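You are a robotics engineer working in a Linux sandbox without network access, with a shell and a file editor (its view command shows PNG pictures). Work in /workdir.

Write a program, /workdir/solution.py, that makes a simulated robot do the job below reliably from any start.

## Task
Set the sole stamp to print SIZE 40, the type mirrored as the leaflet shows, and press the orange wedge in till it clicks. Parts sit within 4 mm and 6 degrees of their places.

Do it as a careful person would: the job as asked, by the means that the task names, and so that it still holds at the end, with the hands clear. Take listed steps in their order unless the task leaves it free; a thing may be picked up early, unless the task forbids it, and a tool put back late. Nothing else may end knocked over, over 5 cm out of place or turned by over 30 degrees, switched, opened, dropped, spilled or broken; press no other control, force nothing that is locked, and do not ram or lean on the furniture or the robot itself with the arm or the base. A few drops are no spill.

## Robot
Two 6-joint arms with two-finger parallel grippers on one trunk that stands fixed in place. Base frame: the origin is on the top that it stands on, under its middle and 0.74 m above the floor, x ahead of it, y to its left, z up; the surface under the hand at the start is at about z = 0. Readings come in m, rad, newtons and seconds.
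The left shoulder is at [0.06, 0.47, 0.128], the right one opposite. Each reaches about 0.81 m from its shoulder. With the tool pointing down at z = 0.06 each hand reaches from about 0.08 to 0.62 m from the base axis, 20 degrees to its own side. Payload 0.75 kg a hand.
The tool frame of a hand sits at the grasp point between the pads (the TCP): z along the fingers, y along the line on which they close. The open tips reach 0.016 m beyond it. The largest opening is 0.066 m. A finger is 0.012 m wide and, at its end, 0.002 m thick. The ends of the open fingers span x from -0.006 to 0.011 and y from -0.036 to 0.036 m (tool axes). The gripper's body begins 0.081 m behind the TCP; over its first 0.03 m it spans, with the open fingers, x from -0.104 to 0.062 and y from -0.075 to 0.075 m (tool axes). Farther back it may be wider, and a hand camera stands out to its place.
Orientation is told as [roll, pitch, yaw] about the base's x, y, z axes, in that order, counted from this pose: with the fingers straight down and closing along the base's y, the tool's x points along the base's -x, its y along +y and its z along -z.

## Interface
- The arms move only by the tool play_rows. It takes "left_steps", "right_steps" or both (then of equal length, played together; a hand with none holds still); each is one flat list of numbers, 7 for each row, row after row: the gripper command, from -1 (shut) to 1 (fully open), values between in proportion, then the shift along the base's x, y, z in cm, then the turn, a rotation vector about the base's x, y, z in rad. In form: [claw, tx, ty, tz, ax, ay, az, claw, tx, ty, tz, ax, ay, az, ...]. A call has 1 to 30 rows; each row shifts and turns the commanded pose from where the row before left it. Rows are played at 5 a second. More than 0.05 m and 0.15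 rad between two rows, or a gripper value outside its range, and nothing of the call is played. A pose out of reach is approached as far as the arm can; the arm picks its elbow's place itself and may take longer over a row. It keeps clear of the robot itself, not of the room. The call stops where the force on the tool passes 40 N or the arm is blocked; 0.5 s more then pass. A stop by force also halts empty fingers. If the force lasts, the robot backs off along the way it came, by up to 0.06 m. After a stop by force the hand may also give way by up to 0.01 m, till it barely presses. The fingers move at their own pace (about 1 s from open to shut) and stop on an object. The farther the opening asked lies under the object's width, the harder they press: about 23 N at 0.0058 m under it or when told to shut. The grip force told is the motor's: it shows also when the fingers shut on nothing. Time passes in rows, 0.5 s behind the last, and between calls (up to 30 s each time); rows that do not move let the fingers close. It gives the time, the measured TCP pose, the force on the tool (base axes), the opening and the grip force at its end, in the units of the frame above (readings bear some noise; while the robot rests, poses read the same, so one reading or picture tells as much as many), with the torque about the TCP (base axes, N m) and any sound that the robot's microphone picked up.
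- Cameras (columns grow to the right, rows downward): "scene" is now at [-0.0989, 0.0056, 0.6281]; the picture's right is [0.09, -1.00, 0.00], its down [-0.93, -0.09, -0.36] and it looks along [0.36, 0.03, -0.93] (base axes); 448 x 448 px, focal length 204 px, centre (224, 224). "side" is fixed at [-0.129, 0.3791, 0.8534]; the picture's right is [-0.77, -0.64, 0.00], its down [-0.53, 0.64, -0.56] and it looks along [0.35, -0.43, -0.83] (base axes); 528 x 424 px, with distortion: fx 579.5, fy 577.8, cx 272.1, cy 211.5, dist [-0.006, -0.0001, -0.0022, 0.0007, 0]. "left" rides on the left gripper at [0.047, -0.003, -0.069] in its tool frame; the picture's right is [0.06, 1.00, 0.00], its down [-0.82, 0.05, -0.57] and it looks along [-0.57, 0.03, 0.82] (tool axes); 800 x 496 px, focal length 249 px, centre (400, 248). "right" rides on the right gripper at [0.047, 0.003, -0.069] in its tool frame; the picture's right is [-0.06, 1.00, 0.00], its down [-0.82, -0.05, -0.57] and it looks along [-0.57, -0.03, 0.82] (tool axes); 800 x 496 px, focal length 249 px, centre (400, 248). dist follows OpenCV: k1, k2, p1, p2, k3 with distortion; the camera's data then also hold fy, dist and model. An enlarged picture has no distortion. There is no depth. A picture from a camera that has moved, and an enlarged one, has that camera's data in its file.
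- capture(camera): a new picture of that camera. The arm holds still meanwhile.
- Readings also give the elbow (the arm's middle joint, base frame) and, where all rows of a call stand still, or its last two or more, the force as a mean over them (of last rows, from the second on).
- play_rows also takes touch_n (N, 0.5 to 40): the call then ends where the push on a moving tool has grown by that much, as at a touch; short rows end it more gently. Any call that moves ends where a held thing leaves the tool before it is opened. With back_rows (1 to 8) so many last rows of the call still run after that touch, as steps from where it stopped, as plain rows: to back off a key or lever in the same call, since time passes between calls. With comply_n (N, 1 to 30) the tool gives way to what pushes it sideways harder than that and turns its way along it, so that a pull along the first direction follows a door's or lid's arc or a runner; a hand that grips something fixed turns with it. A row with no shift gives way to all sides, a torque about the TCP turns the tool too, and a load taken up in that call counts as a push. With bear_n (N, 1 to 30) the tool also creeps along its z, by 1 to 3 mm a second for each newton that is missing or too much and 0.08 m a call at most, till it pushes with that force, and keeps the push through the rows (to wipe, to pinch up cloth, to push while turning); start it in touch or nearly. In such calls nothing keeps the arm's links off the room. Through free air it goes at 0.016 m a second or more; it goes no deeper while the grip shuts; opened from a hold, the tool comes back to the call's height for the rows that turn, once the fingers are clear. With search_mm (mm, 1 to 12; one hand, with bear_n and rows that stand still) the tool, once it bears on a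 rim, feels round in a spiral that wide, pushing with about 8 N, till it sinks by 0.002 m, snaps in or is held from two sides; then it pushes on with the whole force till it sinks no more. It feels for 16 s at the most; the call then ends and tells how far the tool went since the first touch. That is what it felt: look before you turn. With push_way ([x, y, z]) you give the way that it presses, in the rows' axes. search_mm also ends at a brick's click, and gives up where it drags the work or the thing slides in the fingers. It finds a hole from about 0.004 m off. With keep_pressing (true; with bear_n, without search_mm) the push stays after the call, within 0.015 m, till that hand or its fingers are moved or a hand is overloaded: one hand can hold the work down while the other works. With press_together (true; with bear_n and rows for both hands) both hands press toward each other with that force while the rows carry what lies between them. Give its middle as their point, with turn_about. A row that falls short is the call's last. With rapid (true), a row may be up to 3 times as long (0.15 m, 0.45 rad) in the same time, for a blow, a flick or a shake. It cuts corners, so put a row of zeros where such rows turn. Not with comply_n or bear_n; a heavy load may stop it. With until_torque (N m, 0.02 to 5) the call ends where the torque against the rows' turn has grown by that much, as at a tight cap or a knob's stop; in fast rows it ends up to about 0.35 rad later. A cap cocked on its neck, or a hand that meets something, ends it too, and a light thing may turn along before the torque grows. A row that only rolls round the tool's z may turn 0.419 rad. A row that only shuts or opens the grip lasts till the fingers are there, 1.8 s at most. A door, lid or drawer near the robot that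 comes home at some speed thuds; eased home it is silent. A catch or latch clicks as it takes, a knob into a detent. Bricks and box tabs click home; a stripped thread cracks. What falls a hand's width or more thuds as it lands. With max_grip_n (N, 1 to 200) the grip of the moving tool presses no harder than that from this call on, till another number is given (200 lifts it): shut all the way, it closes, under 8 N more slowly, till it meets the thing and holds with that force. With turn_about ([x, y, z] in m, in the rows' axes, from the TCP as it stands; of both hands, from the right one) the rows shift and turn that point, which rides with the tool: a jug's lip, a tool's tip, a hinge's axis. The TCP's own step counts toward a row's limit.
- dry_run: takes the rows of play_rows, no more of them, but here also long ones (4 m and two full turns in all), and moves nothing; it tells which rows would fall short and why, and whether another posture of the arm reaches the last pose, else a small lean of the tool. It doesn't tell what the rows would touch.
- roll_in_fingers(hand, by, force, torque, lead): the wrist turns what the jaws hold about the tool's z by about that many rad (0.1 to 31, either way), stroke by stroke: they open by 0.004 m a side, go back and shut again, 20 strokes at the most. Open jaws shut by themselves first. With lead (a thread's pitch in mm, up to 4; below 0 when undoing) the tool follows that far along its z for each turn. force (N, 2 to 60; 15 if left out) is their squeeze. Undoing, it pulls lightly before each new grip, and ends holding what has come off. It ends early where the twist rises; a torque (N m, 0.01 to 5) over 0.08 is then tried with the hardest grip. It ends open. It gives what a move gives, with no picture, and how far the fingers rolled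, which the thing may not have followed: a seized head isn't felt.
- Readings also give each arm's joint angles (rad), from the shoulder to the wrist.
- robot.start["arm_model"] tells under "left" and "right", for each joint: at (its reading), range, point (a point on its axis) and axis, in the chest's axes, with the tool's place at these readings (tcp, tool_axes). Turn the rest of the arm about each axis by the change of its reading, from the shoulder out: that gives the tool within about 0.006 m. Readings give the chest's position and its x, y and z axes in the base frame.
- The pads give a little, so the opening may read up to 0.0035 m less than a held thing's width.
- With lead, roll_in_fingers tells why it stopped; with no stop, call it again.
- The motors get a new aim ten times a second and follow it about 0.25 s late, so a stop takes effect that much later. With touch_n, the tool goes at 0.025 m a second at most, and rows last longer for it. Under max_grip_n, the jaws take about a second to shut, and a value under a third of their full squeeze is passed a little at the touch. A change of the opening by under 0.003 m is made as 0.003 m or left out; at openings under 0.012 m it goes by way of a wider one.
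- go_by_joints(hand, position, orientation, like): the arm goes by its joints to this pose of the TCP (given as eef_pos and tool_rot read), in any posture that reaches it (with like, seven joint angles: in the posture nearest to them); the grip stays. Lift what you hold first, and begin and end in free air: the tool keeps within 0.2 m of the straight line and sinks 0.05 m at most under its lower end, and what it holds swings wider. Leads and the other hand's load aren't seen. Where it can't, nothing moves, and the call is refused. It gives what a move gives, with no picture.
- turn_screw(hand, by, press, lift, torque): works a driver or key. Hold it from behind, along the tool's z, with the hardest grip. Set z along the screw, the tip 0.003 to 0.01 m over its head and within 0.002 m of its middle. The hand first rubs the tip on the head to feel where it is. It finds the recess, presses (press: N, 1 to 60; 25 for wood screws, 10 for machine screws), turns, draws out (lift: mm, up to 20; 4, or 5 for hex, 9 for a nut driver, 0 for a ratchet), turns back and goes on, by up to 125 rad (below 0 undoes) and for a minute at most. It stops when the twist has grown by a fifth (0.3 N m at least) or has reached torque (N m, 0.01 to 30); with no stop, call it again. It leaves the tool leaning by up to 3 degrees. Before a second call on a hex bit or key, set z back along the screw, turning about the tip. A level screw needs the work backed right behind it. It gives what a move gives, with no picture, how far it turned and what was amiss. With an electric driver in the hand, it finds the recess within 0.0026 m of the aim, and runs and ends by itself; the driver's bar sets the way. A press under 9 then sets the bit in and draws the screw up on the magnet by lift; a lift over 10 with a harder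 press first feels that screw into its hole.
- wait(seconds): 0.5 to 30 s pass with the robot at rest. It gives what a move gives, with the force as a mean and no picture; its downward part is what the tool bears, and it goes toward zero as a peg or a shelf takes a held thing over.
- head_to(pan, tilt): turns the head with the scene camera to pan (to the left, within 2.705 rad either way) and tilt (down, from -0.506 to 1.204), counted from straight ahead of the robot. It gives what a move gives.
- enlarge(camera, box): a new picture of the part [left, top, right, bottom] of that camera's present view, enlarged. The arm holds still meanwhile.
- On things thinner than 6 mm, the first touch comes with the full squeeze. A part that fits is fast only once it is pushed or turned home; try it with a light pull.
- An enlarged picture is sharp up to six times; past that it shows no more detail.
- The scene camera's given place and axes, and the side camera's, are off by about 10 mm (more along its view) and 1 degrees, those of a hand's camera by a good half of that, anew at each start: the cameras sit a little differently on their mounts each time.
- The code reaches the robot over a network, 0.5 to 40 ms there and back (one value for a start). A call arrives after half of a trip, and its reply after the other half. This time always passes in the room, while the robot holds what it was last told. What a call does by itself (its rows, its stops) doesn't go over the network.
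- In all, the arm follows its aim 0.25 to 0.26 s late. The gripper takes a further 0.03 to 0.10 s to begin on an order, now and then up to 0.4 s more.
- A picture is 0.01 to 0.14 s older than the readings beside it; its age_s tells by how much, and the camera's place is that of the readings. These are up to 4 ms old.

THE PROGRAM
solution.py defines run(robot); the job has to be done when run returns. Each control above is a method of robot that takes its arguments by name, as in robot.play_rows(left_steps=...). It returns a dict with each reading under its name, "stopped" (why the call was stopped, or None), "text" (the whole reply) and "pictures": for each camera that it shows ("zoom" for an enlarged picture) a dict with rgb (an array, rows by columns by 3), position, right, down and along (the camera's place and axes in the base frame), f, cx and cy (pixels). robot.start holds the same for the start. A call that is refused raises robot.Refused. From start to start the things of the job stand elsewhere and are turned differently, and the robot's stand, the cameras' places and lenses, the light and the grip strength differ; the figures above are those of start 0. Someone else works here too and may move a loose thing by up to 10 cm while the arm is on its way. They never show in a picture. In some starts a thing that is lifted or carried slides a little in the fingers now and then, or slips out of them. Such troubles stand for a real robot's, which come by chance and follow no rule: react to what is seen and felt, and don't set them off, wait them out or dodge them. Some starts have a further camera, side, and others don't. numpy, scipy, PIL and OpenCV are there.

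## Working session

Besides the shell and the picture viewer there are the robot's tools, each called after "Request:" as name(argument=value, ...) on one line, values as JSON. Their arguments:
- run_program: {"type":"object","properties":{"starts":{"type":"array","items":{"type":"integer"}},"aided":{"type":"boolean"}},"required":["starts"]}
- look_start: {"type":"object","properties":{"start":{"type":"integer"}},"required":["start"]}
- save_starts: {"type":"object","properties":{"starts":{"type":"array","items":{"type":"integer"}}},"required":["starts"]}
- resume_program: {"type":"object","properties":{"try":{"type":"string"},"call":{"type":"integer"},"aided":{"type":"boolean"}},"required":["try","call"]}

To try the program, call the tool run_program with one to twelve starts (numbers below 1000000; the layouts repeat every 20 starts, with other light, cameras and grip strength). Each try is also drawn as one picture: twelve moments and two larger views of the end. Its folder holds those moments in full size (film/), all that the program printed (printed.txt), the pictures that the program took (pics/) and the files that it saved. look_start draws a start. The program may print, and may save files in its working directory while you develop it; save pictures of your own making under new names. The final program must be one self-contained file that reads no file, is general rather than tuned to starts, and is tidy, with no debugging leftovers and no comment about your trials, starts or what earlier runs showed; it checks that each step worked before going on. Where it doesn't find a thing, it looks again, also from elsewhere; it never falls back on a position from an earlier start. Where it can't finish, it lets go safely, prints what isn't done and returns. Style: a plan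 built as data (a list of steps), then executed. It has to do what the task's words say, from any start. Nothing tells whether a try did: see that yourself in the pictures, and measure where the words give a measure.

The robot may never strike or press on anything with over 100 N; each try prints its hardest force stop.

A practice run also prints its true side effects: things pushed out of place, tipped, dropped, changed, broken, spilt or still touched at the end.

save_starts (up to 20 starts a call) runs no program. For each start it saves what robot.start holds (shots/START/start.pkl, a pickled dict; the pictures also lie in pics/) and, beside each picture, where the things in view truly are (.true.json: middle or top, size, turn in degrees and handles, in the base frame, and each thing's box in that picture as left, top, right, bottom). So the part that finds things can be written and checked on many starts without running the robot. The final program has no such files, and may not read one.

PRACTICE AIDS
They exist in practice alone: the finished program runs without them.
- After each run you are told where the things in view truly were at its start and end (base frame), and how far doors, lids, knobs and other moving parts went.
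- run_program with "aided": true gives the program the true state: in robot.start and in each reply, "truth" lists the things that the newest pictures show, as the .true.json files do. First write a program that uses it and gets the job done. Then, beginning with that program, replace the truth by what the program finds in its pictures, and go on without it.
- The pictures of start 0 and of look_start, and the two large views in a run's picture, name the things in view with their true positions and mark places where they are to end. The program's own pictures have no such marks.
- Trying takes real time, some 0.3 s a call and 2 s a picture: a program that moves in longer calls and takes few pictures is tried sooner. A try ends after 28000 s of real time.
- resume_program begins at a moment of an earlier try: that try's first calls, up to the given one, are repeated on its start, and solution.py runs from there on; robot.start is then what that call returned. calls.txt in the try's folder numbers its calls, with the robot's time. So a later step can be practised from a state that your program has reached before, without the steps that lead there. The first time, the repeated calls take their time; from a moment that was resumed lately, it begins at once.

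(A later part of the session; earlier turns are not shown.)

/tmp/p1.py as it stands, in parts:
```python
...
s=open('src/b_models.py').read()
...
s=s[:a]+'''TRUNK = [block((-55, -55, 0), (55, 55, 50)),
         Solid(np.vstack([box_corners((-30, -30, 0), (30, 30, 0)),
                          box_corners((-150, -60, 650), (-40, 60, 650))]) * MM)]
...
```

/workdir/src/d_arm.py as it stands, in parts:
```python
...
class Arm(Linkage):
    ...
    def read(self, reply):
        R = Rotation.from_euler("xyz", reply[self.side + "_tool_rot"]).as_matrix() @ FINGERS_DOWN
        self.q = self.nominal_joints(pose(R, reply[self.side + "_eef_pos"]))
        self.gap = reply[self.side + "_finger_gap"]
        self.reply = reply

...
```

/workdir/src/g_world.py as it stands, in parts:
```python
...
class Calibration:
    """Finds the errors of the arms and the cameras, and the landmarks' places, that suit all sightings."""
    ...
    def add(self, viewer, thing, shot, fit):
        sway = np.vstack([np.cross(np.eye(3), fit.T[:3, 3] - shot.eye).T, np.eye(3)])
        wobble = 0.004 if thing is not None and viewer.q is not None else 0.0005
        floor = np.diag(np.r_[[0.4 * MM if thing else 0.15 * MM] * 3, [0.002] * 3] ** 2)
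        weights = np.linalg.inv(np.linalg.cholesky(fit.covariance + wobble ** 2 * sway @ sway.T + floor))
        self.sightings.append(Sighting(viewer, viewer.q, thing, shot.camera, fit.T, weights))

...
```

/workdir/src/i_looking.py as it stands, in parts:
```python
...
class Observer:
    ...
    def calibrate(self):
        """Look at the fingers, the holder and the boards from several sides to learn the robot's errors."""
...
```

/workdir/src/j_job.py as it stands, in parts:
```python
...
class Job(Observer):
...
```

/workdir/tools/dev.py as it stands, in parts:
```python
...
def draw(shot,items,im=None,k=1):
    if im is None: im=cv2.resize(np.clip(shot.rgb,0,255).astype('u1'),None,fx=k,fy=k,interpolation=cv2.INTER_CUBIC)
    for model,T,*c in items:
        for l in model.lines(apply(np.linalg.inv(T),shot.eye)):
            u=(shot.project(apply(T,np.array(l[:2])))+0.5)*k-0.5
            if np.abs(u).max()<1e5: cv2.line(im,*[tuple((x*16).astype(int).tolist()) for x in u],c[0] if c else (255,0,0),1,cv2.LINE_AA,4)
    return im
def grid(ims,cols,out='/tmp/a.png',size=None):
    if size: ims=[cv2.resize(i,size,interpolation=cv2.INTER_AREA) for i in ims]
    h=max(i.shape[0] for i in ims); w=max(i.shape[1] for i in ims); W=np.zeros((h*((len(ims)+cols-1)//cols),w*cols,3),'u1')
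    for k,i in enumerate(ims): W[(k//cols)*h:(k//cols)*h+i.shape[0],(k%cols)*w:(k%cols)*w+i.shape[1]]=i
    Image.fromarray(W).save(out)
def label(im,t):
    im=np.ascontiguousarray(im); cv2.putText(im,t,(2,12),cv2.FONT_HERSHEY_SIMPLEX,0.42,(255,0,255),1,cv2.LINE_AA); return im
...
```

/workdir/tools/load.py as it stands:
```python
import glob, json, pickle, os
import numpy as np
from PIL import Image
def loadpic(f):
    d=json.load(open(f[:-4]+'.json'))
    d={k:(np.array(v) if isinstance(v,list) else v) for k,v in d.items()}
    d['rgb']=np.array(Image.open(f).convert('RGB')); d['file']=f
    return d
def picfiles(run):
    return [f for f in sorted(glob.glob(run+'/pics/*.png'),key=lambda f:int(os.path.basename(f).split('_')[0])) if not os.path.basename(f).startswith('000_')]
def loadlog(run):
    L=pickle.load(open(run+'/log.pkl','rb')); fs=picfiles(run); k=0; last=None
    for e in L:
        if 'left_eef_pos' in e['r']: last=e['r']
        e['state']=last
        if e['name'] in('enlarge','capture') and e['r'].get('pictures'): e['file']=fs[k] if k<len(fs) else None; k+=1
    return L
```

Request:
run_program(starts=[29,30,32,33,34,35,36,37,38,39,40,44], aided=true)

```text
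start 29: the program ran to its end; ended at 874 s after 346 calls; force stops 0; side effects: none; picture: runs/016_start29/film.png
truly, at the start (base frame, m): type holder middle [0.351, -0.049, 0.014], turned -172.0 degrees; letter z type middle [0.319, -0.387, 0.009], turned -10.0 degrees; letter s type middle [0.407, -0.329, 0.021], turned -53.0 degrees; letter e type middle [0.447, -0.272, 0.007], turned 171.0 degrees; letter i type middle [0.364, -0.184, 0.021], turned 171.0 degrees; figure four type middle [0.303, 0.293, 0.01], turned 20.0 degrees; figure nought type middle [0.388, 0.052, 0.011], turned -166.0 degrees; type spacer middle [0.33, 0.298, 0.012], turned -39.0 degrees; lock wedge middle [0.266, 0.131, 0.016], turned -85.0 degrees; letter r type middle [0.377, -0.27, 0.021], turned -90.0 degrees; letter l type middle [0.305, -0.27, 0.021], turned -90.0 degrees; figure seven type middle [0.377, 0.17, 0.021], turned -90.0 degrees; letter board middle [0.335, -0.27, 0.004], turned -90.0 degrees; figure board middle [0.335, 0.17, 0.004], turned -90.0 degrees; figure three type middle [0.305, 0.224, 0.021], turned -90.0 degrees; stamp leaflet middle [0.588, 0.018, 0.133], turned -84.0 degrees
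truly, at the end (base frame, m): type holder middle [0.351, -0.049, 0.014], turned -172.0 degrees; letter z type middle [0.343, -0.034, 0.029], turned 8.0 degrees; letter s type middle [0.315, -0.038, 0.029], turned 9.0 degrees; letter e type middle [0.358, -0.032, 0.029], turned -172.0 degrees; letter i type middle [0.329, -0.036, 0.029], turned -172.0 degrees; figure four type middle [0.384, -0.029, 0.029], turned -172.0 degrees; figure nought type middle [0.401, -0.026, 0.029], turned -172.0 degrees; type spacer middle [0.37, -0.031, 0.028], turned -172.0 degrees; lock wedge middle [0.297, -0.041, 0.033], turned 8.0 degrees; letter l type middle [0.305, -0.27, 0.021], turned -90.0 degrees; letter board middle [0.335, -0.27, 0.004], turned -90.0 degrees; letter r type middle [0.377, -0.27, 0.021], turned -90.0 degrees; figure three type middle [0.305, 0.224, 0.021], turned -90.0 degrees; figure board middle [0.335, 0.17, 0.004], turned -90.0 degrees; figure seven type middle [0.377, 0.17, 0.021], turned -90.0 degrees; folded blue t-shirt middle [0.305, 0.738, 0.037], turned -89.0 degrees
Trouble: the wedge has slid too far in the fingers
Done: the type is set and the wedge has clicked in.
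cpu 132

start 30: the program ran to its end; ended at 801 s after 311 calls; force stops 0; side effects: none; picture: runs/016_start30/film.png
truly, at the start (base frame, m): type holder middle [0.264, 0.0, 0.014], turned -83.0 degrees; letter z type middle [0.225, -0.337, 0.009], turned 43.0 degrees; letter s type middle [0.228, -0.262, 0.021], turned -108.0 degrees; letter e type middle [0.118, -0.197, 0.007], turned -7.0 degrees; letter i type middle [0.187, -0.098, 0.006], turned -83.0 degrees; figure four type middle [0.254, 0.346, 0.013], turned -133.0 degrees; figure nought type middle [0.306, 0.298, 0.021], turned 88.0 degrees; type spacer middle [0.263, 0.298, 0.02], turned 68.0 degrees; lock wedge middle [0.165, 0.135, 0.016], turned -38.0 degrees; stamp leaflet middle [0.469, -0.016, 0.133], turned -88.0 degrees; figure seven type middle [0.277, 0.22, 0.021], turned -90.0 degrees; letter r type middle [0.277, -0.22, 0.021], turned -90.0 degrees; figure board middle [0.235, 0.22, 0.004], turned -90.0 degrees; letter l type middle [0.205, -0.22, 0.021], turned -90.0 degrees; letter board middle [0.235, -0.22, 0.004], turned -90.0 degrees; figure three type middle [0.205, 0.274, 0.021], turned -90.0 degrees
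truly, at the end (base frame, m): type holder middle [0.264, 0.0, 0.014], turned -83.0 degrees; letter z type middle [0.25, -0.008, 0.029], turned -83.0 degrees; letter s type middle [0.253, -0.035, 0.029], turned 97.0 degrees; letter e type middle [0.248, 0.008, 0.029], turned -83.0 degrees; letter i type middle [0.251, -0.022, 0.029], turned -83.0 degrees; figure four type middle [0.244, 0.034, 0.029], turned -83.0 degrees; figure nought type middle [0.243, 0.051, 0.029], turned -83.0 degrees; type spacer middle [0.246, 0.019, 0.028], turned -83.0 degrees; lock wedge middle [0.255, -0.053, 0.033], turned 97.0 degrees; figure three type middle [0.205, 0.274, 0.021], turned -90.0 degrees; letter l type middle [0.205, -0.22, 0.021], turned -90.0 degrees; letter r type middle [0.277, -0.22, 0.021], turned -90.0 degrees; figure seven type middle [0.277, 0.22, 0.021], turned -90.0 degrees; letter board middle [0.235, -0.22, 0.004], turned -90.0 degrees; figure board middle [0.235, 0.22, 0.004], turned -90.0 degrees; folded blue t-shirt middle [0.204, 0.788, 0.037], turned -89.0 degrees
Done: the type is set and the wedge has clicked in.
cpu 126

start 32: the program ran to its end; ended at 1053 s after 404 calls; force stops 0; side effects: none; picture: runs/016_start32/film.png
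truly, at the start (base frame, m): type holder middle [0.147, -0.002, 0.014], turned 104.0 degrees; letter z type middle [0.189, -0.327, 0.009], turned 54.0 degrees; letter s type middle [0.251, -0.308, 0.021], turned 150.0 degrees; letter e type middle [0.194, -0.137, 0.021], turned 42.0 degrees; letter i type middle [0.09, -0.101, 0.006], turned -54.0 degrees; figure four type middle [0.193, 0.361, 0.013], turned 88.0 degrees; figure nought type middle [0.07, 0.16, 0.008], turned 115.0 degrees; type spacer middle [0.195, 0.334, 0.005], turned 169.0 degrees; lock wedge middle [0.265, 0.117, 0.012], turned -90.0 degrees; stamp leaflet middle [0.414, 0.0, 0.133], turned -95.0 degrees; letter r type middle [0.227, -0.22, 0.021], turned -90.0 degrees; letter board middle [0.185, -0.22, 0.004], turned -90.0 degrees; letter l type middle [0.155, -0.22, 0.021], turned -90.0 degrees; figure seven type middle [0.227, 0.22, 0.021], turned -90.0 degrees; figure board middle [0.185, 0.22, 0.004], turned -90.0 degrees; figure three type middle [0.155, 0.274, 0.021], turned -90.0 degrees
truly, at the end (base frame, m): type holder middle [0.147, -0.002, 0.014], turned 104.0 degrees; letter z type middle [0.159, 0.008, 0.029], turned 104.0 degrees; letter s type middle [0.152, 0.035, 0.029], turned 104.0 degrees; letter e type middle [0.163, -0.007, 0.029], turned 104.0 degrees; letter i type middle [0.156, 0.022, 0.029], turned -76.0 degrees; figure four type middle [0.17, -0.033, 0.029], turned 104.0 degrees; figure nought type middle [0.175, -0.049, 0.029], turned -76.0 degrees; type spacer middle [0.166, -0.019, 0.028], turned -76.0 degrees; lock wedge middle [0.148, 0.052, 0.033], turned -76.0 degrees; figure three type middle [0.155, 0.274, 0.021], turned -90.0 degrees; figure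 seven type middle [0.227, 0.22, 0.021], turned -90.0 degrees; letter r type middle [0.227, -0.219, 0.021], turned -90.0 degrees; letter l type middle [0.155, -0.219, 0.021], turned -90.0 degrees; figure board middle [0.185, 0.22, 0.004], turned -90.0 degrees; letter board middle [0.185, -0.219, 0.004], turned -90.0 degrees; folded blue t-shirt middle [0.155, 0.788, 0.037], turned -89.0 degrees
Trouble: the 0 is not where it was
Trouble: the left arm stopped: stopped in row 12 (left hand): the held thing left the tool; the commanded pose is now the measured one
Trouble: the 0 is not where it was
Done: the type is set and the wedge has clicked in.
cpu 202

start 33: the program ran to its end; ended at 452 s after 136 calls; force stops 0; side effects: none; picture: runs/016_start33/film.png
truly, at the start (base frame, m): type holder middle [0.296, 0.066, 0.014], turned 27.0 degrees; letter z type middle [0.325, -0.256, 0.021], turned 94.0 degrees; letter s type middle [0.302, -0.055, 0.008], turned -79.0 degrees; letter e type middle [0.227, -0.06, 0.007], turned -58.0 degrees; letter i type middle [0.382, -0.217, 0.013], turned 173.0 degrees; figure four type middle [0.221, 0.3, 0.021], turned -178.0 degrees; figure nought type middle [0.225, 0.181, 0.021], turned 38.0 degrees; type spacer middle [0.228, 0.394, 0.005], turned 79.0 degrees; lock wedge middle [0.31, 0.187, 0.016], turned -145.0 degrees; figure seven type middle [0.327, 0.27, 0.021], turned -90.0 degrees; stamp leaflet middle [0.523, 0.162, 0.133], turned -92.0 degrees; letter l type middle [0.255, -0.17, 0.021], turned -90.0 degrees; figure board middle [0.285, 0.27, 0.004], turned -90.0 degrees; letter r type middle [0.327, -0.17, 0.021], turned -90.0 degrees; letter board middle [0.285, -0.17, 0.004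], turned -90.0 degrees; figure three type middle [0.255, 0.324, 0.021], turned -90.0 degrees
truly, at the end (base frame, m): type holder middle [0.296, 0.066, 0.014], turned 27.0 degrees; letter z type middle [0.325, -0.256, 0.021], turned 94.0 degrees; letter s type middle [0.302, -0.055, 0.008], turned -79.0 degrees; letter e type middle [0.227, -0.06, 0.007], turned -58.0 degrees; letter i type middle [0.382, -0.217, 0.013], turned 173.0 degrees; figure four type middle [0.221, 0.3, 0.021], turned -178.0 degrees; figure nought type middle [0.225, 0.181, 0.021], turned 38.0 degrees; type spacer middle [0.228, 0.394, 0.005], turned 79.0 degrees; lock wedge middle [0.31, 0.187, 0.016], turned -145.0 degrees; figure three type middle [0.255, 0.324, 0.021], turned -90.0 degrees; figure seven type middle [0.327, 0.27, 0.021], turned -90.0 degrees; figure board middle [0.285, 0.27, 0.004], turned -90.0 degrees; letter l type middle [0.255, -0.17, 0.021], turned -90.0 degrees; letter r type middle [0.327, -0.17, 0.021], turned -90.0 degrees; letter board middle [0.285, -0.17, 0.004], turned -90.0 degrees; stamp leaflet middle [0.523, 0.162, 0.133], turned -92.0 degrees
Trouble: the views of the landmarks disagree
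Trouble: the views of the landmarks disagree
Trouble: the views of the landmarks disagree
Trouble: the views of the landmarks disagree
Not done: calibrate the cameras and arms; set the 0 into the holder; set the 4 into the holder; set the spacer into the holder; set the E into the holder; set the Z into the holder; set the I into the holder; set the S into the holder; check the type; set the wedge into the holder; press the wedge in till it clicks; check the locked row
cpu 86

start 34: the program ran to its end; ended at 979 s after 356 calls; force stops 0; side effects: none; picture: runs/016_start34/film.png
truly, at the start (base frame, m): type holder middle [0.369, 0.01, 0.014], turned -97.0 degrees; letter z type middle [0.266, -0.243, 0.021], turned -30.0 degrees; letter s type middle [0.409, -0.162, 0.021], turned 77.0 degrees; letter e type middle [0.38, -0.105, 0.007], turned -119.0 degrees; letter i type middle [0.262, -0.171, 0.021], turned 105.0 degrees; figure four type middle [0.324, 0.337, 0.011], turned -179.0 degrees; figure nought type middle [0.414, 0.289, 0.021], turned -47.0 degrees; type spacer middle [0.294, 0.325, 0.005], turned 95.0 degrees; lock wedge middle [0.326, 0.138, 0.016], turned -72.0 degrees; figure seven type middle [0.377, 0.22, 0.021], turned -90.0 degrees; letter l type middle [0.305, -0.22, 0.021], turned -90.0 degrees; figure three type middle [0.305, 0.274, 0.021], turned -90.0 degrees; figure board middle [0.335, 0.22, 0.004], turned -90.0 degrees; letter r type middle [0.377, -0.22, 0.021], turned -90.0 degrees; letter board middle [0.335, -0.22, 0.004], turned -90.0 degrees; stamp leaflet middle [0.597, 0.032, 0.133], turned -82.0 degrees
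truly, at the end (base frame, m): type holder middle [0.369, 0.01, 0.014], turned -97.0 degrees; letter z type middle [0.354, 0.006, 0.029], turned 83.0 degrees; letter s type middle [0.35, -0.022, 0.029], turned -98.0 degrees; letter e type middle [0.356, 0.021, 0.029], turned -97.0 degrees; letter i type middle [0.352, -0.008, 0.029], turned -97.0 degrees; figure four type middle [0.358, 0.048, 0.029], turned -97.0 degrees; figure nought type middle [0.36, 0.065, 0.029], turned 83.0 degrees; type spacer middle [0.356, 0.033, 0.028], turned -97.0 degrees; lock wedge middle [0.348, -0.04, 0.033], turned 82.0 degrees; figure three type middle [0.305, 0.274, 0.021], turned -90.0 degrees; letter l type middle [0.308, -0.217, 0.021], turned -91.0 degrees; figure board middle [0.335, 0.22, 0.004], turned -90.0 degrees; figure seven type middle [0.377, 0.22, 0.021], turned -90.0 degrees; letter board middle [0.338, -0.217, 0.004], turned -91.0 degrees; letter r type middle [0.38, -0.218, 0.021], turned -91.0 degrees; folded blue t-shirt middle [0.304, 0.788, 0.037], turned -89.0 degrees
Trouble: the E is not where it was
Trouble: the row is not as it should be
Trouble: the row is not as it should be
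Not done: check the locked row
cpu 179

start 35: the program ran to its end; ended at 447 s after 132 calls; force stops 0; side effects: none; picture: runs/016_start35/film.png
truly, at the start (base frame, m): type holder middle [0.288, 0.064, 0.014], turned 83.0 degrees; letter z type middle [0.239, -0.288, 0.009], turned -138.0 degrees; letter s type middle [0.165, -0.119, 0.008], turned 53.0 degrees; letter e type middle [0.368, -0.181, 0.021], turned -9.0 degrees; letter i type middle [0.202, -0.217, 0.021], turned -65.0 degrees; figure four type middle [0.272, 0.4, 0.013], turned -65.0 degrees; figure nought type middle [0.234, 0.246, 0.021], turned 31.0 degrees; type spacer middle [0.314, 0.377, 0.012], turned -85.0 degrees; lock wedge middle [0.356, 0.318, 0.016], turned -162.0 degrees; figure seven type middle [0.327, 0.27, 0.021], turned -90.0 degrees; letter r type middle [0.327, -0.17, 0.021], turned -90.0 degrees; figure board middle [0.285, 0.27, 0.004], turned -90.0 degrees; figure three type middle [0.255, 0.324, 0.021], turned -90.0 degrees; letter l type middle [0.255, -0.17, 0.021], turned -90.0 degrees; letter board middle [0.285, -0.17, 0.004], turned -90.0 degrees; stamp leaflet middle [0.551, -0.012, 0.133], turned -88.0 degrees
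truly, at the end (base frame, m): type holder middle [0.288, 0.064, 0.014], turned 83.0 degrees; letter z type middle [0.239, -0.288, 0.009], turned -138.0 degrees; letter s type middle [0.165, -0.119, 0.008], turned 53.0 degrees; letter e type middle [0.368, -0.181, 0.021], turned -9.0 degrees; letter i type middle [0.202, -0.217, 0.021], turned -65.0 degrees; figure four type middle [0.272, 0.4, 0.013], turned -65.0 degrees; figure nought type middle [0.234, 0.246, 0.021], turned 31.0 degrees; type spacer middle [0.314, 0.377, 0.012], turned -85.0 degrees; lock wedge middle [0.356, 0.318, 0.016], turned -162.0 degrees; figure three type middle [0.255, 0.324, 0.021], turned -90.0 degrees; figure seven type middle [0.327, 0.27, 0.021], turned -90.0 degrees; figure board middle [0.285, 0.27, 0.004], turned -90.0 degrees; letter l type middle [0.255, -0.17, 0.021], turned -90.0 degrees; letter r type middle [0.327, -0.17, 0.021], turned -90.0 degrees; letter board middle [0.285, -0.17, 0.004], turned -90.0 degrees
Trouble: the views of the landmarks disagree
Trouble: the views of the landmarks disagree
Trouble: the views of the landmarks disagree
Trouble: the views of the landmarks disagree
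Not done: calibrate the cameras and arms; set the 0 into the holder; set the 4 into the holder; set the spacer into the holder; set the E into the holder; set the Z into the holder; set the I into the holder; set the S into the holder; check the type; set the wedge into the holder; press the wedge in till it clicks; check the locked row
cpu 83

start 36: the program ran to its end; ended at 638 s after 246 calls; force stops 0; side effects: none; picture: runs/016_start36/film.png
truly, at the start (base frame, m): type holder middle [0.179, 0.055, 0.014], turned -162.0 degrees; letter z type middle [0.222, -0.085, 0.021], turned -9.0 degrees; letter s type middle [0.194, -0.217, 0.021], turned -18.0 degrees; letter e type middle [0.112, -0.063, 0.007], turned 75.0 degrees; letter i type middle [0.24, -0.211, 0.021], turned 73.0 degrees; figure four type middle [0.218, 0.385, 0.013], turned -176.0 degrees; figure nought type middle [0.13, 0.248, 0.021], turned -15.0 degrees; type spacer middle [0.102, 0.326, 0.02], turned -112.0 degrees; lock wedge middle [0.285, 0.174, 0.011], turned -6.0 degrees; letter r type middle [0.227, -0.17, 0.021], turned -90.0 degrees; stamp leaflet middle [0.453, 0.116, 0.133], turned -87.0 degrees; letter board middle [0.185, -0.17, 0.004], turned -90.0 degrees; letter l type middle [0.155, -0.17, 0.021], turned -90.0 degrees; figure seven type middle [0.227, 0.27, 0.021], turned -90.0 degrees; figure board middle [0.185, 0.27, 0.004], turned -90.0 degrees; figure three type middle [0.155, 0.324, 0.021], turned -90.0 degrees
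truly, at the end (base frame, m): type holder middle [0.179, 0.055, 0.014], turned -162.0 degrees; letter z type middle [0.169, 0.068, 0.029], turned 18.0 degrees; letter s type middle [0.143, 0.058, 0.029], turned 19.0 degrees; letter e type middle [0.184, 0.072, 0.029], turned -162.0 degrees; letter i type middle [0.155, 0.063, 0.029], turned -161.0 degrees; figure four type middle [0.209, 0.081, 0.029], turned -162.0 degrees; figure nought type middle [0.225, 0.086, 0.029], turned -162.0 degrees; type spacer middle [0.195, 0.076, 0.028], turned -162.0 degrees; lock wedge middle [0.125, 0.053, 0.033], turned -162.0 degrees; figure three type middle [0.155, 0.324, 0.021], turned -90.0 degrees; figure seven type middle [0.227, 0.27, 0.021], turned -90.0 degrees; figure board middle [0.185, 0.27, 0.004], turned -90.0 degrees; letter r type middle [0.227, -0.17, 0.021], turned -90.0 degrees; letter l type middle [0.155, -0.17, 0.021], turned -90.0 degrees; letter board middle [0.185, -0.17, 0.004], turned -90.0 degrees; stamp leaflet middle [0.453, 0.116, 0.133], turned -87.0 degrees
Done: the type is set and the wedge has clicked in.
cpu 117

start 37: the program ran to its end; ended at 911 s after 379 calls; force stops 0; side effects: none; picture: runs/016_start37/film.png
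truly, at the start (base frame, m): type holder middle [0.378, -0.008, 0.014], turned -107.0 degrees; letter z type middle [0.346, -0.267, 0.021], turned -79.0 degrees; letter s type middle [0.265, -0.111, 0.008], turned -26.0 degrees; letter e type middle [0.377, -0.166, 0.021], turned -90.0 degrees; letter i type middle [0.438, -0.202, 0.006], turned 77.0 degrees; figure four type middle [0.362, 0.345, 0.013], turned 121.0 degrees; figure nought type middle [0.337, 0.162, 0.021], turned -82.0 degrees; type spacer middle [0.351, 0.299, 0.02], turned 155.0 degrees; lock wedge middle [0.42, 0.299, 0.016], turned 1.0 degrees; letter l type middle [0.305, -0.22, 0.021], turned -90.0 degrees; figure seven type middle [0.377, 0.22, 0.021], turned -90.0 degrees; letter r type middle [0.377, -0.22, 0.021], turned -90.0 degrees; figure board middle [0.335, 0.22, 0.004], turned -90.0 degrees; letter board middle [0.335, -0.22, 0.004], turned -90.0 degrees; figure three type middle [0.305, 0.274, 0.021], turned -90.0 degrees; stamp leaflet middle [0.596, -0.032, 0.133], turned -86.0 degrees
truly, at the end (base frame, m): type holder middle [0.378, -0.008, 0.014], turned -107.0 degrees; letter z type middle [0.362, -0.009, 0.029], turned 73.0 degrees; letter s type middle [0.354, -0.036, 0.029], turned 73.0 degrees; letter e type middle [0.367, 0.005, 0.029], turned -107.0 degrees; letter i type middle [0.358, -0.023, 0.029], turned 73.0 degrees; figure four type middle [0.374, 0.031, 0.029], turned -107.0 degrees; figure nought type middle [0.379, 0.047, 0.029], turned 73.0 degrees; type spacer middle [0.37, 0.017, 0.028], turned 73.0 degrees; lock wedge middle [0.349, -0.053, 0.034], turned -108.0 degrees; figure three type middle [0.305, 0.274, 0.021], turned -90.0 degrees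; figure board middle [0.335, 0.22, 0.004], turned -90.0 degrees; figure seven type middle [0.377, 0.22, 0.021], turned -90.0 degrees; letter l type middle [0.305, -0.22, 0.021], turned -90.0 degrees; letter r type middle [0.377, -0.22, 0.021], turned -90.0 degrees; letter board middle [0.335, -0.22, 0.004], turned -90.0 degrees; folded blue t-shirt middle [0.305, 0.788, 0.037], turned -89.0 degrees
Trouble: the S is not where it was
Not done: press the wedge in till it clicks; check the locked row; take the hands clear
cpu 124

start 38: the program ran to its end; ended at 893 s after 359 calls; force stops 0; side effects: none; picture: runs/016_start38/film.png
truly, at the start (base frame, m): type holder middle [0.34, 0.078, 0.014], turned -18.0 degrees; letter z type middle [0.274, -0.252, 0.021], turned 121.0 degrees; letter s type middle [0.367, -0.243, 0.021], turned -46.0 degrees; letter e type middle [0.438, -0.196, 0.007], turned 77.0 degrees; letter i type middle [0.442, -0.103, 0.011], turned 87.0 degrees; figure four type middle [0.341, 0.381, 0.013], turned -93.0 degrees; figure nought type middle [0.36, 0.217, 0.021], turned 28.0 degrees; type spacer middle [0.256, 0.312, 0.02], turned -126.0 degrees; lock wedge middle [0.237, 0.211, 0.012], turned -180.0 degrees; figure seven type middle [0.377, 0.27, 0.021], turned -90.0 degrees; letter l type middle [0.305, -0.17, 0.021], turned -90.0 degrees; letter r type middle [0.377, -0.17, 0.021], turned -90.0 degrees; figure board middle [0.335, 0.27, 0.004], turned -90.0 degrees; letter board middle [0.335, -0.17, 0.004], turned -90.0 degrees; figure three type middle [0.305, 0.324, 0.021], turned -90.0 degrees; stamp leaflet middle [0.568, 0.058, 0.133], turned -94.0 degrees
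truly, at the end (base frame, m): type holder middle [0.34, 0.077, 0.014], turned -18.0 degrees; letter z type middle [0.341, 0.061, 0.029], turned -18.0 degrees; letter s type middle [0.368, 0.052, 0.029], turned 162.0 degrees; letter e type middle [0.327, 0.066, 0.029], turned -18.0 degrees; letter i type middle [0.355, 0.057, 0.029], turned -18.0 degrees; figure four type middle [0.302, 0.075, 0.029], turned -18.0 degrees; figure nought type middle [0.285, 0.079, 0.029], turned -18.0 degrees; type spacer middle [0.315, 0.07, 0.028], turned 162.0 degrees; lock wedge middle [0.385, 0.047, 0.033], turned 162.0 degrees; figure three type middle [0.305, 0.324, 0.021], turned -90.0 degrees; figure board middle [0.335, 0.27, 0.004], turned -90.0 degrees; figure seven type middle [0.377, 0.27, 0.021], turned -90.0 degrees; letter l type middle [0.305, -0.17, 0.021], turned -90.0 degrees; letter board middle [0.335, -0.17, 0.004], turned -90.0 degrees; letter r type middle [0.377, -0.17, 0.021], turned -90.0 degrees
Done: the type is set and the wedge has clicked in.
cpu 135

start 39: the program ran to its end; ended at 614 s after 321 calls; force stops 0; side effects: st space is still touched; picture: runs/016_start39/film.png
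truly, at the start (base frame, m): type holder middle [0.306, 0.044, 0.014], turned 137.0 degrees; letter z type middle [0.211, -0.202, 0.021], turned -170.0 degrees; letter s type middle [0.263, -0.212, 0.021], turned -77.0 degrees; letter e type middle [0.369, -0.187, 0.021], turned -127.0 degrees; letter i type middle [0.325, -0.131, 0.021], turned 29.0 degrees; figure four type middle [0.313, 0.321, 0.021], turned 155.0 degrees; figure nought type middle [0.369, 0.261, 0.021], turned 122.0 degrees; type spacer middle [0.203, 0.273, 0.02], turned -28.0 degrees; lock wedge middle [0.293, 0.209, 0.016], turned -67.0 degrees; letter r type middle [0.327, -0.17, 0.021], turned -90.0 degrees; figure seven type middle [0.327, 0.27, 0.021], turned -90.0 degrees; letter l type middle [0.255, -0.17, 0.021], turned -90.0 degrees; letter board middle [0.285, -0.17, 0.004], turned -90.0 degrees; figure board middle [0.285, 0.27, 0.004], turned -90.0 degrees; figure three type middle [0.255, 0.324, 0.021], turned -90.0 degrees; stamp leaflet middle [0.559, 0.085, 0.133], turned -93.0 degrees
truly, at the end (base frame, m): type holder middle [0.307, 0.044, 0.014], turned 137.0 degrees; letter z type middle [0.211, -0.202, 0.021], turned -170.0 degrees; letter s type middle [0.263, -0.212, 0.021], turned -77.0 degrees; letter e type middle [0.369, -0.187, 0.021], turned -127.0 degrees; letter i type middle [0.325, -0.131, 0.021], turned 29.0 degrees; figure four type middle [0.343, 0.03, 0.029], turned 137.0 degrees; figure nought type middle [0.355, 0.018, 0.029], turned 137.0 degrees; type spacer middle [0.304, 0.065, 0.075], turned -44.0 degrees; lock wedge middle [0.293, 0.209, 0.016], turned -75.0 degrees; figure seven type middle [0.327, 0.27, 0.021], turned -90.0 degrees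; figure board middle [0.285, 0.27, 0.004], turned -90.0 degrees; letter r type middle [0.327, -0.17, 0.021], turned -90.0 degrees; letter l type middle [0.255, -0.17, 0.021], turned -90.0 degrees; stamp leaflet middle [0.559, 0.085, 0.133], turned -93.0 degrees; letter board middle [0.285, -0.17, 0.004], turned -90.0 degrees; figure three type middle [0.255, 0.324, 0.021], turned -90.0 degrees
Trouble: the spacer does not enter the slot
Trouble: the spacer does not enter the slot
Trouble: the spacer does not enter the slot
Trouble: the spacer has slid too far in the fingers
Trouble: the spacer does not enter the slot
Traceback (most recent call last):
  File "solution.py", line 2270, in run
    try: _run(robot)
         ~~~~^^^^^^^
  File "solution.py", line 2151, in run
    if not attempt(job, step.act):
           ~~~~~~~^^^^^^^^^^^^^^^
  File "solution.py", line 2266, in attempt
    if _NT[0]>=5: raise RuntimeError('too many troubles')
                  ^^^^^^^^^^^^^^^^^^^^^^^^^^^^^^^^^^^^^^^
RuntimeError: too many troubles

cpu 115

start 40: the program ran to its end; ended at 699 s after 254 calls; force stops 0; side effects: none; picture: runs/016_start40/film.png
truly, at the start (base frame, m): type holder middle [0.247, 0.021, 0.014], turned -174.0 degrees; letter z type middle [0.318, -0.286, 0.021], turned -66.0 degrees; letter s type middle [0.232, -0.171, 0.021], turned -139.0 degrees; letter e type middle [0.269, -0.257, 0.021], turned -38.0 degrees; letter i type middle [0.273, -0.114, 0.006], turned -82.0 degrees; figure four type middle [0.272, 0.352, 0.013], turned -26.0 degrees; figure nought type middle [0.317, 0.337, 0.008], turned 158.0 degrees; type spacer middle [0.238, 0.239, 0.02], turned -95.0 degrees; lock wedge middle [0.313, 0.164,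 0.016], turned -11.0 degrees; letter r type middle [0.277, -0.22, 0.021], turned -90.0 degrees; figure seven type middle [0.277, 0.22, 0.021], turned -90.0 degrees; letter l type middle [0.205, -0.22, 0.021], turned -90.0 degrees; letter board middle [0.235, -0.22, 0.004], turned -90.0 degrees; figure board middle [0.235, 0.22, 0.004], turned -90.0 degrees; stamp leaflet middle [0.499, 0.051, 0.133], turned -81.0 degrees; figure three type middle [0.205, 0.274, 0.021], turned -90.0 degrees
truly, at the end (base frame, m): type holder middle [0.247, 0.021, 0.014], turned -174.0 degrees; letter z type middle [0.24, 0.035, 0.029], turned 6.0 degrees; letter s type middle [0.212, 0.032, 0.029], turned 6.0 degrees; letter e type middle [0.255, 0.036, 0.029], turned -174.0 degrees; letter i type middle [0.226, 0.034, 0.029], turned 6.0 degrees; figure four type middle [0.282, 0.039, 0.029], turned -174.0 degrees; figure nought type middle [0.298, 0.041, 0.029], turned -174.0 degrees; type spacer middle [0.267, 0.038, 0.028], turned 6.0 degrees; lock wedge middle [0.194, 0.03, 0.033], turned 6.0 degrees; figure three type middle [0.205, 0.274, 0.021], turned -90.0 degrees; letter l type middle [0.205, -0.22, 0.021], turned -90.0 degrees; figure seven type middle [0.277, 0.22, 0.021], turned -90.0 degrees; letter r type middle [0.277, -0.22, 0.021], turned -90.0 degrees; figure board middle [0.235, 0.22, 0.004], turned -90.0 degrees; letter board middle [0.235, -0.22, 0.004], turned -90.0 degrees; folded blue t-shirt middle [0.204, 0.788, 0.037], turned -89.0 degrees
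Done: the type is set and the wedge has clicked in.
cpu 124

start 44: the program ran to its end; ended at 661 s after 281 calls; force stops 0; side effects: none; picture: runs/016_start44/film.png
truly, at the start (base frame, m): type holder middle [0.317, -0.005, 0.014], turned 122.0 degrees; letter z type middle [0.452, -0.222, 0.009], turned 61.0 degrees; letter s type middle [0.416, -0.153, 0.021], turned -64.0 degrees; letter e type middle [0.302, -0.332, 0.007], turned -170.0 degrees; letter i type middle [0.286, -0.142, 0.021], turned -130.0 degrees; figure four type middle [0.305, 0.22, 0.021], turned -90.0 degrees; figure nought type middle [0.264, 0.21, 0.021], turned 61.0 degrees; type spacer middle [0.375, 0.34, 0.012], turned -44.0 degrees; lock wedge middle [0.239, 0.255, 0.012], turned -180.0 degrees; letter l type middle [0.305, -0.22, 0.021], turned -90.0 degrees; letter r type middle [0.377, -0.22, 0.021], turned -90.0 degrees; letter board middle [0.335, -0.22, 0.004], turned -90.0 degrees; figure seven type middle [0.377, 0.22, 0.021], turned -90.0 degrees; figure three type middle [0.305, 0.274, 0.021], turned -90.0 degrees; figure board middle [0.335, 0.22, 0.004], turned -90.0 degrees; stamp leaflet middle [0.591, 0.059, 0.133], turned -79.0 degrees
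truly, at the end (base frame, m): type holder middle [0.317, -0.005, 0.014], turned 122.0 degrees; letter z type middle [0.326, 0.009, 0.029], turned 122.0 degrees; letter s type middle [0.312, 0.032, 0.029], turned -58.0 degrees; letter e type middle [0.335, -0.004, 0.029], turned 122.0 degrees; letter i type middle [0.319, 0.021, 0.029], turned -58.0 degrees; figure four type middle [0.349, -0.027, 0.029], turned 122.0 degrees; figure nought type middle [0.358, -0.042, 0.029], turned 122.0 degrees; type spacer middle [0.341, -0.014, 0.028], turned -58.0 degrees; lock wedge middle [0.303, 0.048, 0.033], turned -58.0 degrees; figure three type middle [0.305, 0.274, 0.021], turned -90.0 degrees; letter l type middle [0.305, -0.22, 0.021], turned -90.0 degrees; letter board middle [0.335, -0.22, 0.004], turned -90.0 degrees; letter r type middle [0.377, -0.22, 0.021], turned -90.0 degrees; figure board middle [0.335, 0.22, 0.004], turned -90.0 degrees; figure seven type middle [0.377, 0.22, 0.021], turned -90.0 degrees; folded blue t-shirt middle [0.305, 0.788, 0.037], turned -89.0 degrees
Trouble: the Z is not where it was
Done: the type is set and the wedge has clicked in.
cpu 109
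```

```bash
cd /workdir
head -32 runs/016_start33/trace.txt | cut -c1-170; echo; head -20 runs/016_start35/trace.txt | cut -c1-170; echo; grep -h "sight.*chi" runs/016_start{29,30,32,34,36,37,38,39,40,44}/trace.txt | awk '{print $NF}' | sort -n | tail -12 | tr '\n' ' '
```

```text
[5] sight head Holder 0.86 1.00 [0. 0. 0. 0. 0. 0.]
[5] sight head Board 0.84 1.00 [0. 0. 0. 0. 0. 0.]
[5] sight head Board 0.77 1.00 [0. 0. 0. 0. 0. 0.] chi 1.5
[6]   gap 42.9 asked 43 force 0.1
[7] sight left fingers 0.98 1.00 [ 7.5 -0.5 -1.2  0.1 -0.9 -5.6] chi 1.5
[10] sight left Board 0.89 0.86 [  0.8  -1.7   0.8 -20.   50.5 -62.9] chi 1.6
[14] sight left Board 0.88 0.91 [-0.2  0.7  0.2  7.7  5.  -1.2] chi 1.6
[16] sight left Holder 0.81 0.99 [ 2.  -0.1 -1.2 41.2 -0.2 -3. ] chi 4.2
[19] sight left Holder 0.89 0.97 [ 0.7  0.5  1.5 -1.1 -0.   2.3] chi 4.6
[22] sight left Holder 0.94 1.00 [ 0.9 -0.2  1.6 -5.   5.   0.8] chi 5.4
[23]   gap 42.9 asked 43 force 0.0
[24] sight right fingers 0.98 1.00 [-3.1  1.2  0.3  3.1  2.1  8. ] chi 5.4
[28] sight right Board 0.96 0.80 [-12.5  -1.9  -0.4  -4.8  -3.1 -29.3] chi 5.4
[31] sight right Board 0.94 0.84 [ 0.8 -0.3 -0.9  2.1 -7.8  0.4] chi 5.4
[33] sight right Holder 0.78 0.88 [ 0.6 -0.5 -0.1  8.8 -6.6 -2.6] chi 5.3
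[35] sight right Holder 0.86 0.73 [ 1.9  1.4 -2.4 46.2 27.3  1. ] chi 8.4
[35] TROUBLE the views of the landmarks disagree
[35] LETGO None
[38] sight head Holder 0.87 1.00 [0. 0. 0. 0. 0. 0.]
[38] sight head Board 0.82 1.00 [0. 0. 0. 0. 0. 0.]
[38] sight head Board 0.75 1.00 [0. 0. 0. 0. 0. 0.] chi 1.4
[39]   gap 42.9 asked 43 force 0.1
[40] sight left fingers 0.98 1.00 [ 7.4 -1.1 -1.6 -0.5 -1.5 -6.2] chi 1.4
[43] sight left Board 0.90 0.87 [  1.   -4.5   1.  -20.   49.  -62.9] chi 1.5
[47] sight left Board 0.88 0.91 [-0.2  0.6 -0.1  7.4  5.2 -0.2] chi 1.5
[49] sight left Holder 0.81 0.98 [ 2.2  1.3 -1.4 39.   0.8 -0.4] chi 3.7
[52] sight left Holder 0.89 0.97 [ 0.5  0.5  1.4  0.3 -0.4  1.7] chi 4.0
[55] sight left Holder 0.95 1.00 [ 0.8 -0.   1.8 -6.7  3.5  0.6] chi 4.9
[56]   gap 42.9 asked 43 force 0.2
[57] sight right fingers 0.98 1.00 [-3.1  1.2  0.4  3.2  1.9  8. ] chi 4.9
[61] sight right Board 0.97 0.79 [-12.3  -2.   -0.6  -5.3  -4.4 -29.2] chi 4.9
[64] sight right Board 0.94 0.83 [ 1.1 -0.4 -0.9  2.9 -8.2 -0.7] chi 4.9

[5] sight head Holder 0.89 1.00 [0. 0. 0. 0. 0. 0.]
[5] sight head Board 0.82 1.00 [0. 0. 0. 0. 0. 0.]
[5] sight head Board 0.77 1.00 [0. 0. 0. 0. 0. 0.] chi 1.0
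[6]   gap 42.9 asked 43 force 0.1
[7] sight left fingers 0.97 0.93 [-5.2  5.1 10.4  6.7 -0.1 -7.8] chi 1.0
[10] sight left Board 0.96 0.88 [-15.7 -12.9  -0.4 -60.3  -6.4 100.5] chi 0.9
[14] sight left Board 0.95 0.93 [-1.2  1.7  0.1  9.1  2.4 -1.3] chi 1.1
[16] sight left Holder 0.88 1.00 [ -1.2   1.2  -1.4   8.5 -18.3   1.4] chi 1.5
[19] sight left Holder 0.86 0.98 [  0.9   0.8   0.3   0.9 -14.6   1.3] chi 1.5
[22] sight left Holder 0.70 0.96 [  1.    0.1   0.2  -6.8 -13.6  -0.3] chi 1.9
[23]   gap 42.9 asked 43 force 0.0
[24] sight right fingers 0.98 1.00 [11.   3.6 -9.3  3.6  5.  11.8] chi 1.9
[28] sight right Board 0.92 0.88 [  4.1   2.5  -4.3  -0.2 -27.5  34.7] chi 1.9
[32] sight right Board 0.92 0.84 [ 0.5  0.5  0.4 10.4 -7.5  0.9] chi 1.8
[34] sight right Holder 0.72 0.82 [   1.7   -6.9    3.6    5.  -109.8    0. ] chi 10.8
[34] TROUBLE the views of the landmarks disagree
[34] LETGO None
[37] sight head Holder 0.90 1.00 [0. 0. 0. 0. 0. 0.]
[37] sight head Board 0.79 1.00 [0. 0. 0. 0. 0. 0.]
[37] sight head Board 0.78 1.00 [0. 0. 0. 0. 0. 0.] chi 0.7

5.0 5.0 5.1 5.2 5.2 5.2 5.2 5.2 5.2 5.2 6.0 6.4 
```

```bash
cd /workdir && cat > tools/calib.py <<'E'
exec(open('/workdir/tools/dev.py').read())
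np.set_printoptions(precision=1)
class Replay:
    class Refused(Exception): pass
    def __init__(s,run):
        s.L=loadlog(run); s.n=0; s.start=dict(s.L[0]['r']); s.run=run
        s.start['pictures']={c:dict(p,rgb=np.zeros((496,800,3) if c in('left','right') else (448,448,3))) for c,p in s.start['pictures'].items()}
    def __getattr__(s,name):
        def call(**kw):
            s.n+=1; e=s.L[s.n]
            assert e['name']==name,(s.n,e['name'],name)
            r=dict(e['r'])
            if name in('enlarge','capture'): r['pictures']={('zoom' if name=='enlarge' else kw['camera']):loadpic(e['file'])}
            return r
        return call
def sightings(run):
    job=Job(Replay(run)); out=[]; add=Calibration.add
    def a(self,viewer,thing,shot,fit): out.append((job.robot.n,viewer,thing,shot,fit,viewer.q,self)); add(self,viewer,thing,shot,fit)
    Calibration.add=a
    try: job.calibrate()
    except Trouble as t: print(t)
    finally: Calibration.add=add
    return job,out
if __name__=='__main__':
    ims=[]
    for run,ns in (('016_start33',(16,22,33,35)),('016_start35',(22,34))):
        job,out=sightings('runs/'+run)
        for n,v,t,sh,fit,q,cal in out:
            if q is not None: print(n,q,round(fit.support,2),np.sqrt(np.diag(fit.covariance))*1000)
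            if n in ns: ims.append(label(draw(sh,[(t.model,fit.T)]),f'{run} {n}'))
    grid(ims,2)
E
python3 tools/calib.py
```

```text
the views of the landmarks disagree
7 [-0.3 -0.6  2.   0.   1.8 -0.3] 0.98 [0.  0.  0.1 2.3 2.1 1.9]
10 [-0.6 -0.1  1.9  0.   1.3  2.2] 0.89 [0.1 0.2 0.3 5.7 2.9 1.2]
14 [-0.9 -0.1  1.9 -0.   1.4 -2.2] 0.88 [0.1 0.1 0.2 2.5 4.3 1.1]
16 [-1.1  0.5  1.  -0.   1.7 -2.1] 0.81 [0.1 0.1 0.4 6.5 5.3 1.7]
19 [-1.1  0.3  1.4 -0.   1.5  0.1] 0.89 [0.2 0.2 0.3 5.1 8.  3.7]
22 [-1.   0.5  1.  -0.   1.7  2.2] 0.94 [0.1 0.1 0.3 4.9 4.6 1.2]
24 [ 0.3 -0.6  2.  -0.   1.8  0.3] 0.98 [0.  0.  0.1 1.8 1.9 1.3]
28 [1.  0.2 1.6 0.  1.4 2. ] 0.96 [0.2 0.1 0.2 2.8 5.9 1.2]
31 [ 0.8  0.2  1.6 -0.   1.4 -2. ] 0.94 [0.1 0.2 0.2 5.  2.6 1.1]
33 [ 1.   0.6  0.8  0.2  1.5 -0.7] 0.78 [0.2 0.1 0.2 5.1 5.5 2.3]
35 [ 1.1  0.5  1.  -0.   1.3  0.1] 0.86 [0.4 0.3 0.5 6.5 8.9 2.7]
the views of the landmarks disagree
7 [-0.3 -0.6  2.   0.   1.8 -0.3] 0.97 [0.  0.  0.1 1.8 1.9 1.3]
10 [-0.6 -0.   1.8  0.   1.3  2.2] 0.96 [0.1 0.2 0.2 4.1 2.2 1.1]
14 [-0.8 -0.   1.8 -0.1  1.3 -2.3] 0.95 [0.2 0.1 0.1 2.1 4.1 0.9]
16 [-1.1  0.6  0.9 -0.   1.7 -2.2] 0.88 [ 0.1  0.1  0.3  3.5 13.9  1.3]
19 [-1.   0.3  1.3 -0.   1.5 -0. ] 0.86 [ 0.1  0.1  0.3  5.6 10.8  1.4]
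22 [-1.   0.6  0.9 -0.   1.7  2.1] 0.7 [0.1 0.2 0.2 7.5 5.4 3.3]
24 [ 0.3 -0.6  2.  -0.   1.8  0.3] 0.98 [0.  0.  0.1 2.5 2.3 2.1]
28 [1.  0.1 1.6 0.  1.4 2.1] 0.92 [0.1 0.1 0.3 2.7 5.7 1.1]
32 [ 0.9  0.2  1.6 -0.   1.4 -2.3] 0.92 [0.1 0.2 0.2 4.6 2.4 1.2]
34 [ 1.1  0.6  0.8  0.2  1.5 -0.7] 0.72 [ 0.1  0.8  0.6 14.   7.   2.2]
```

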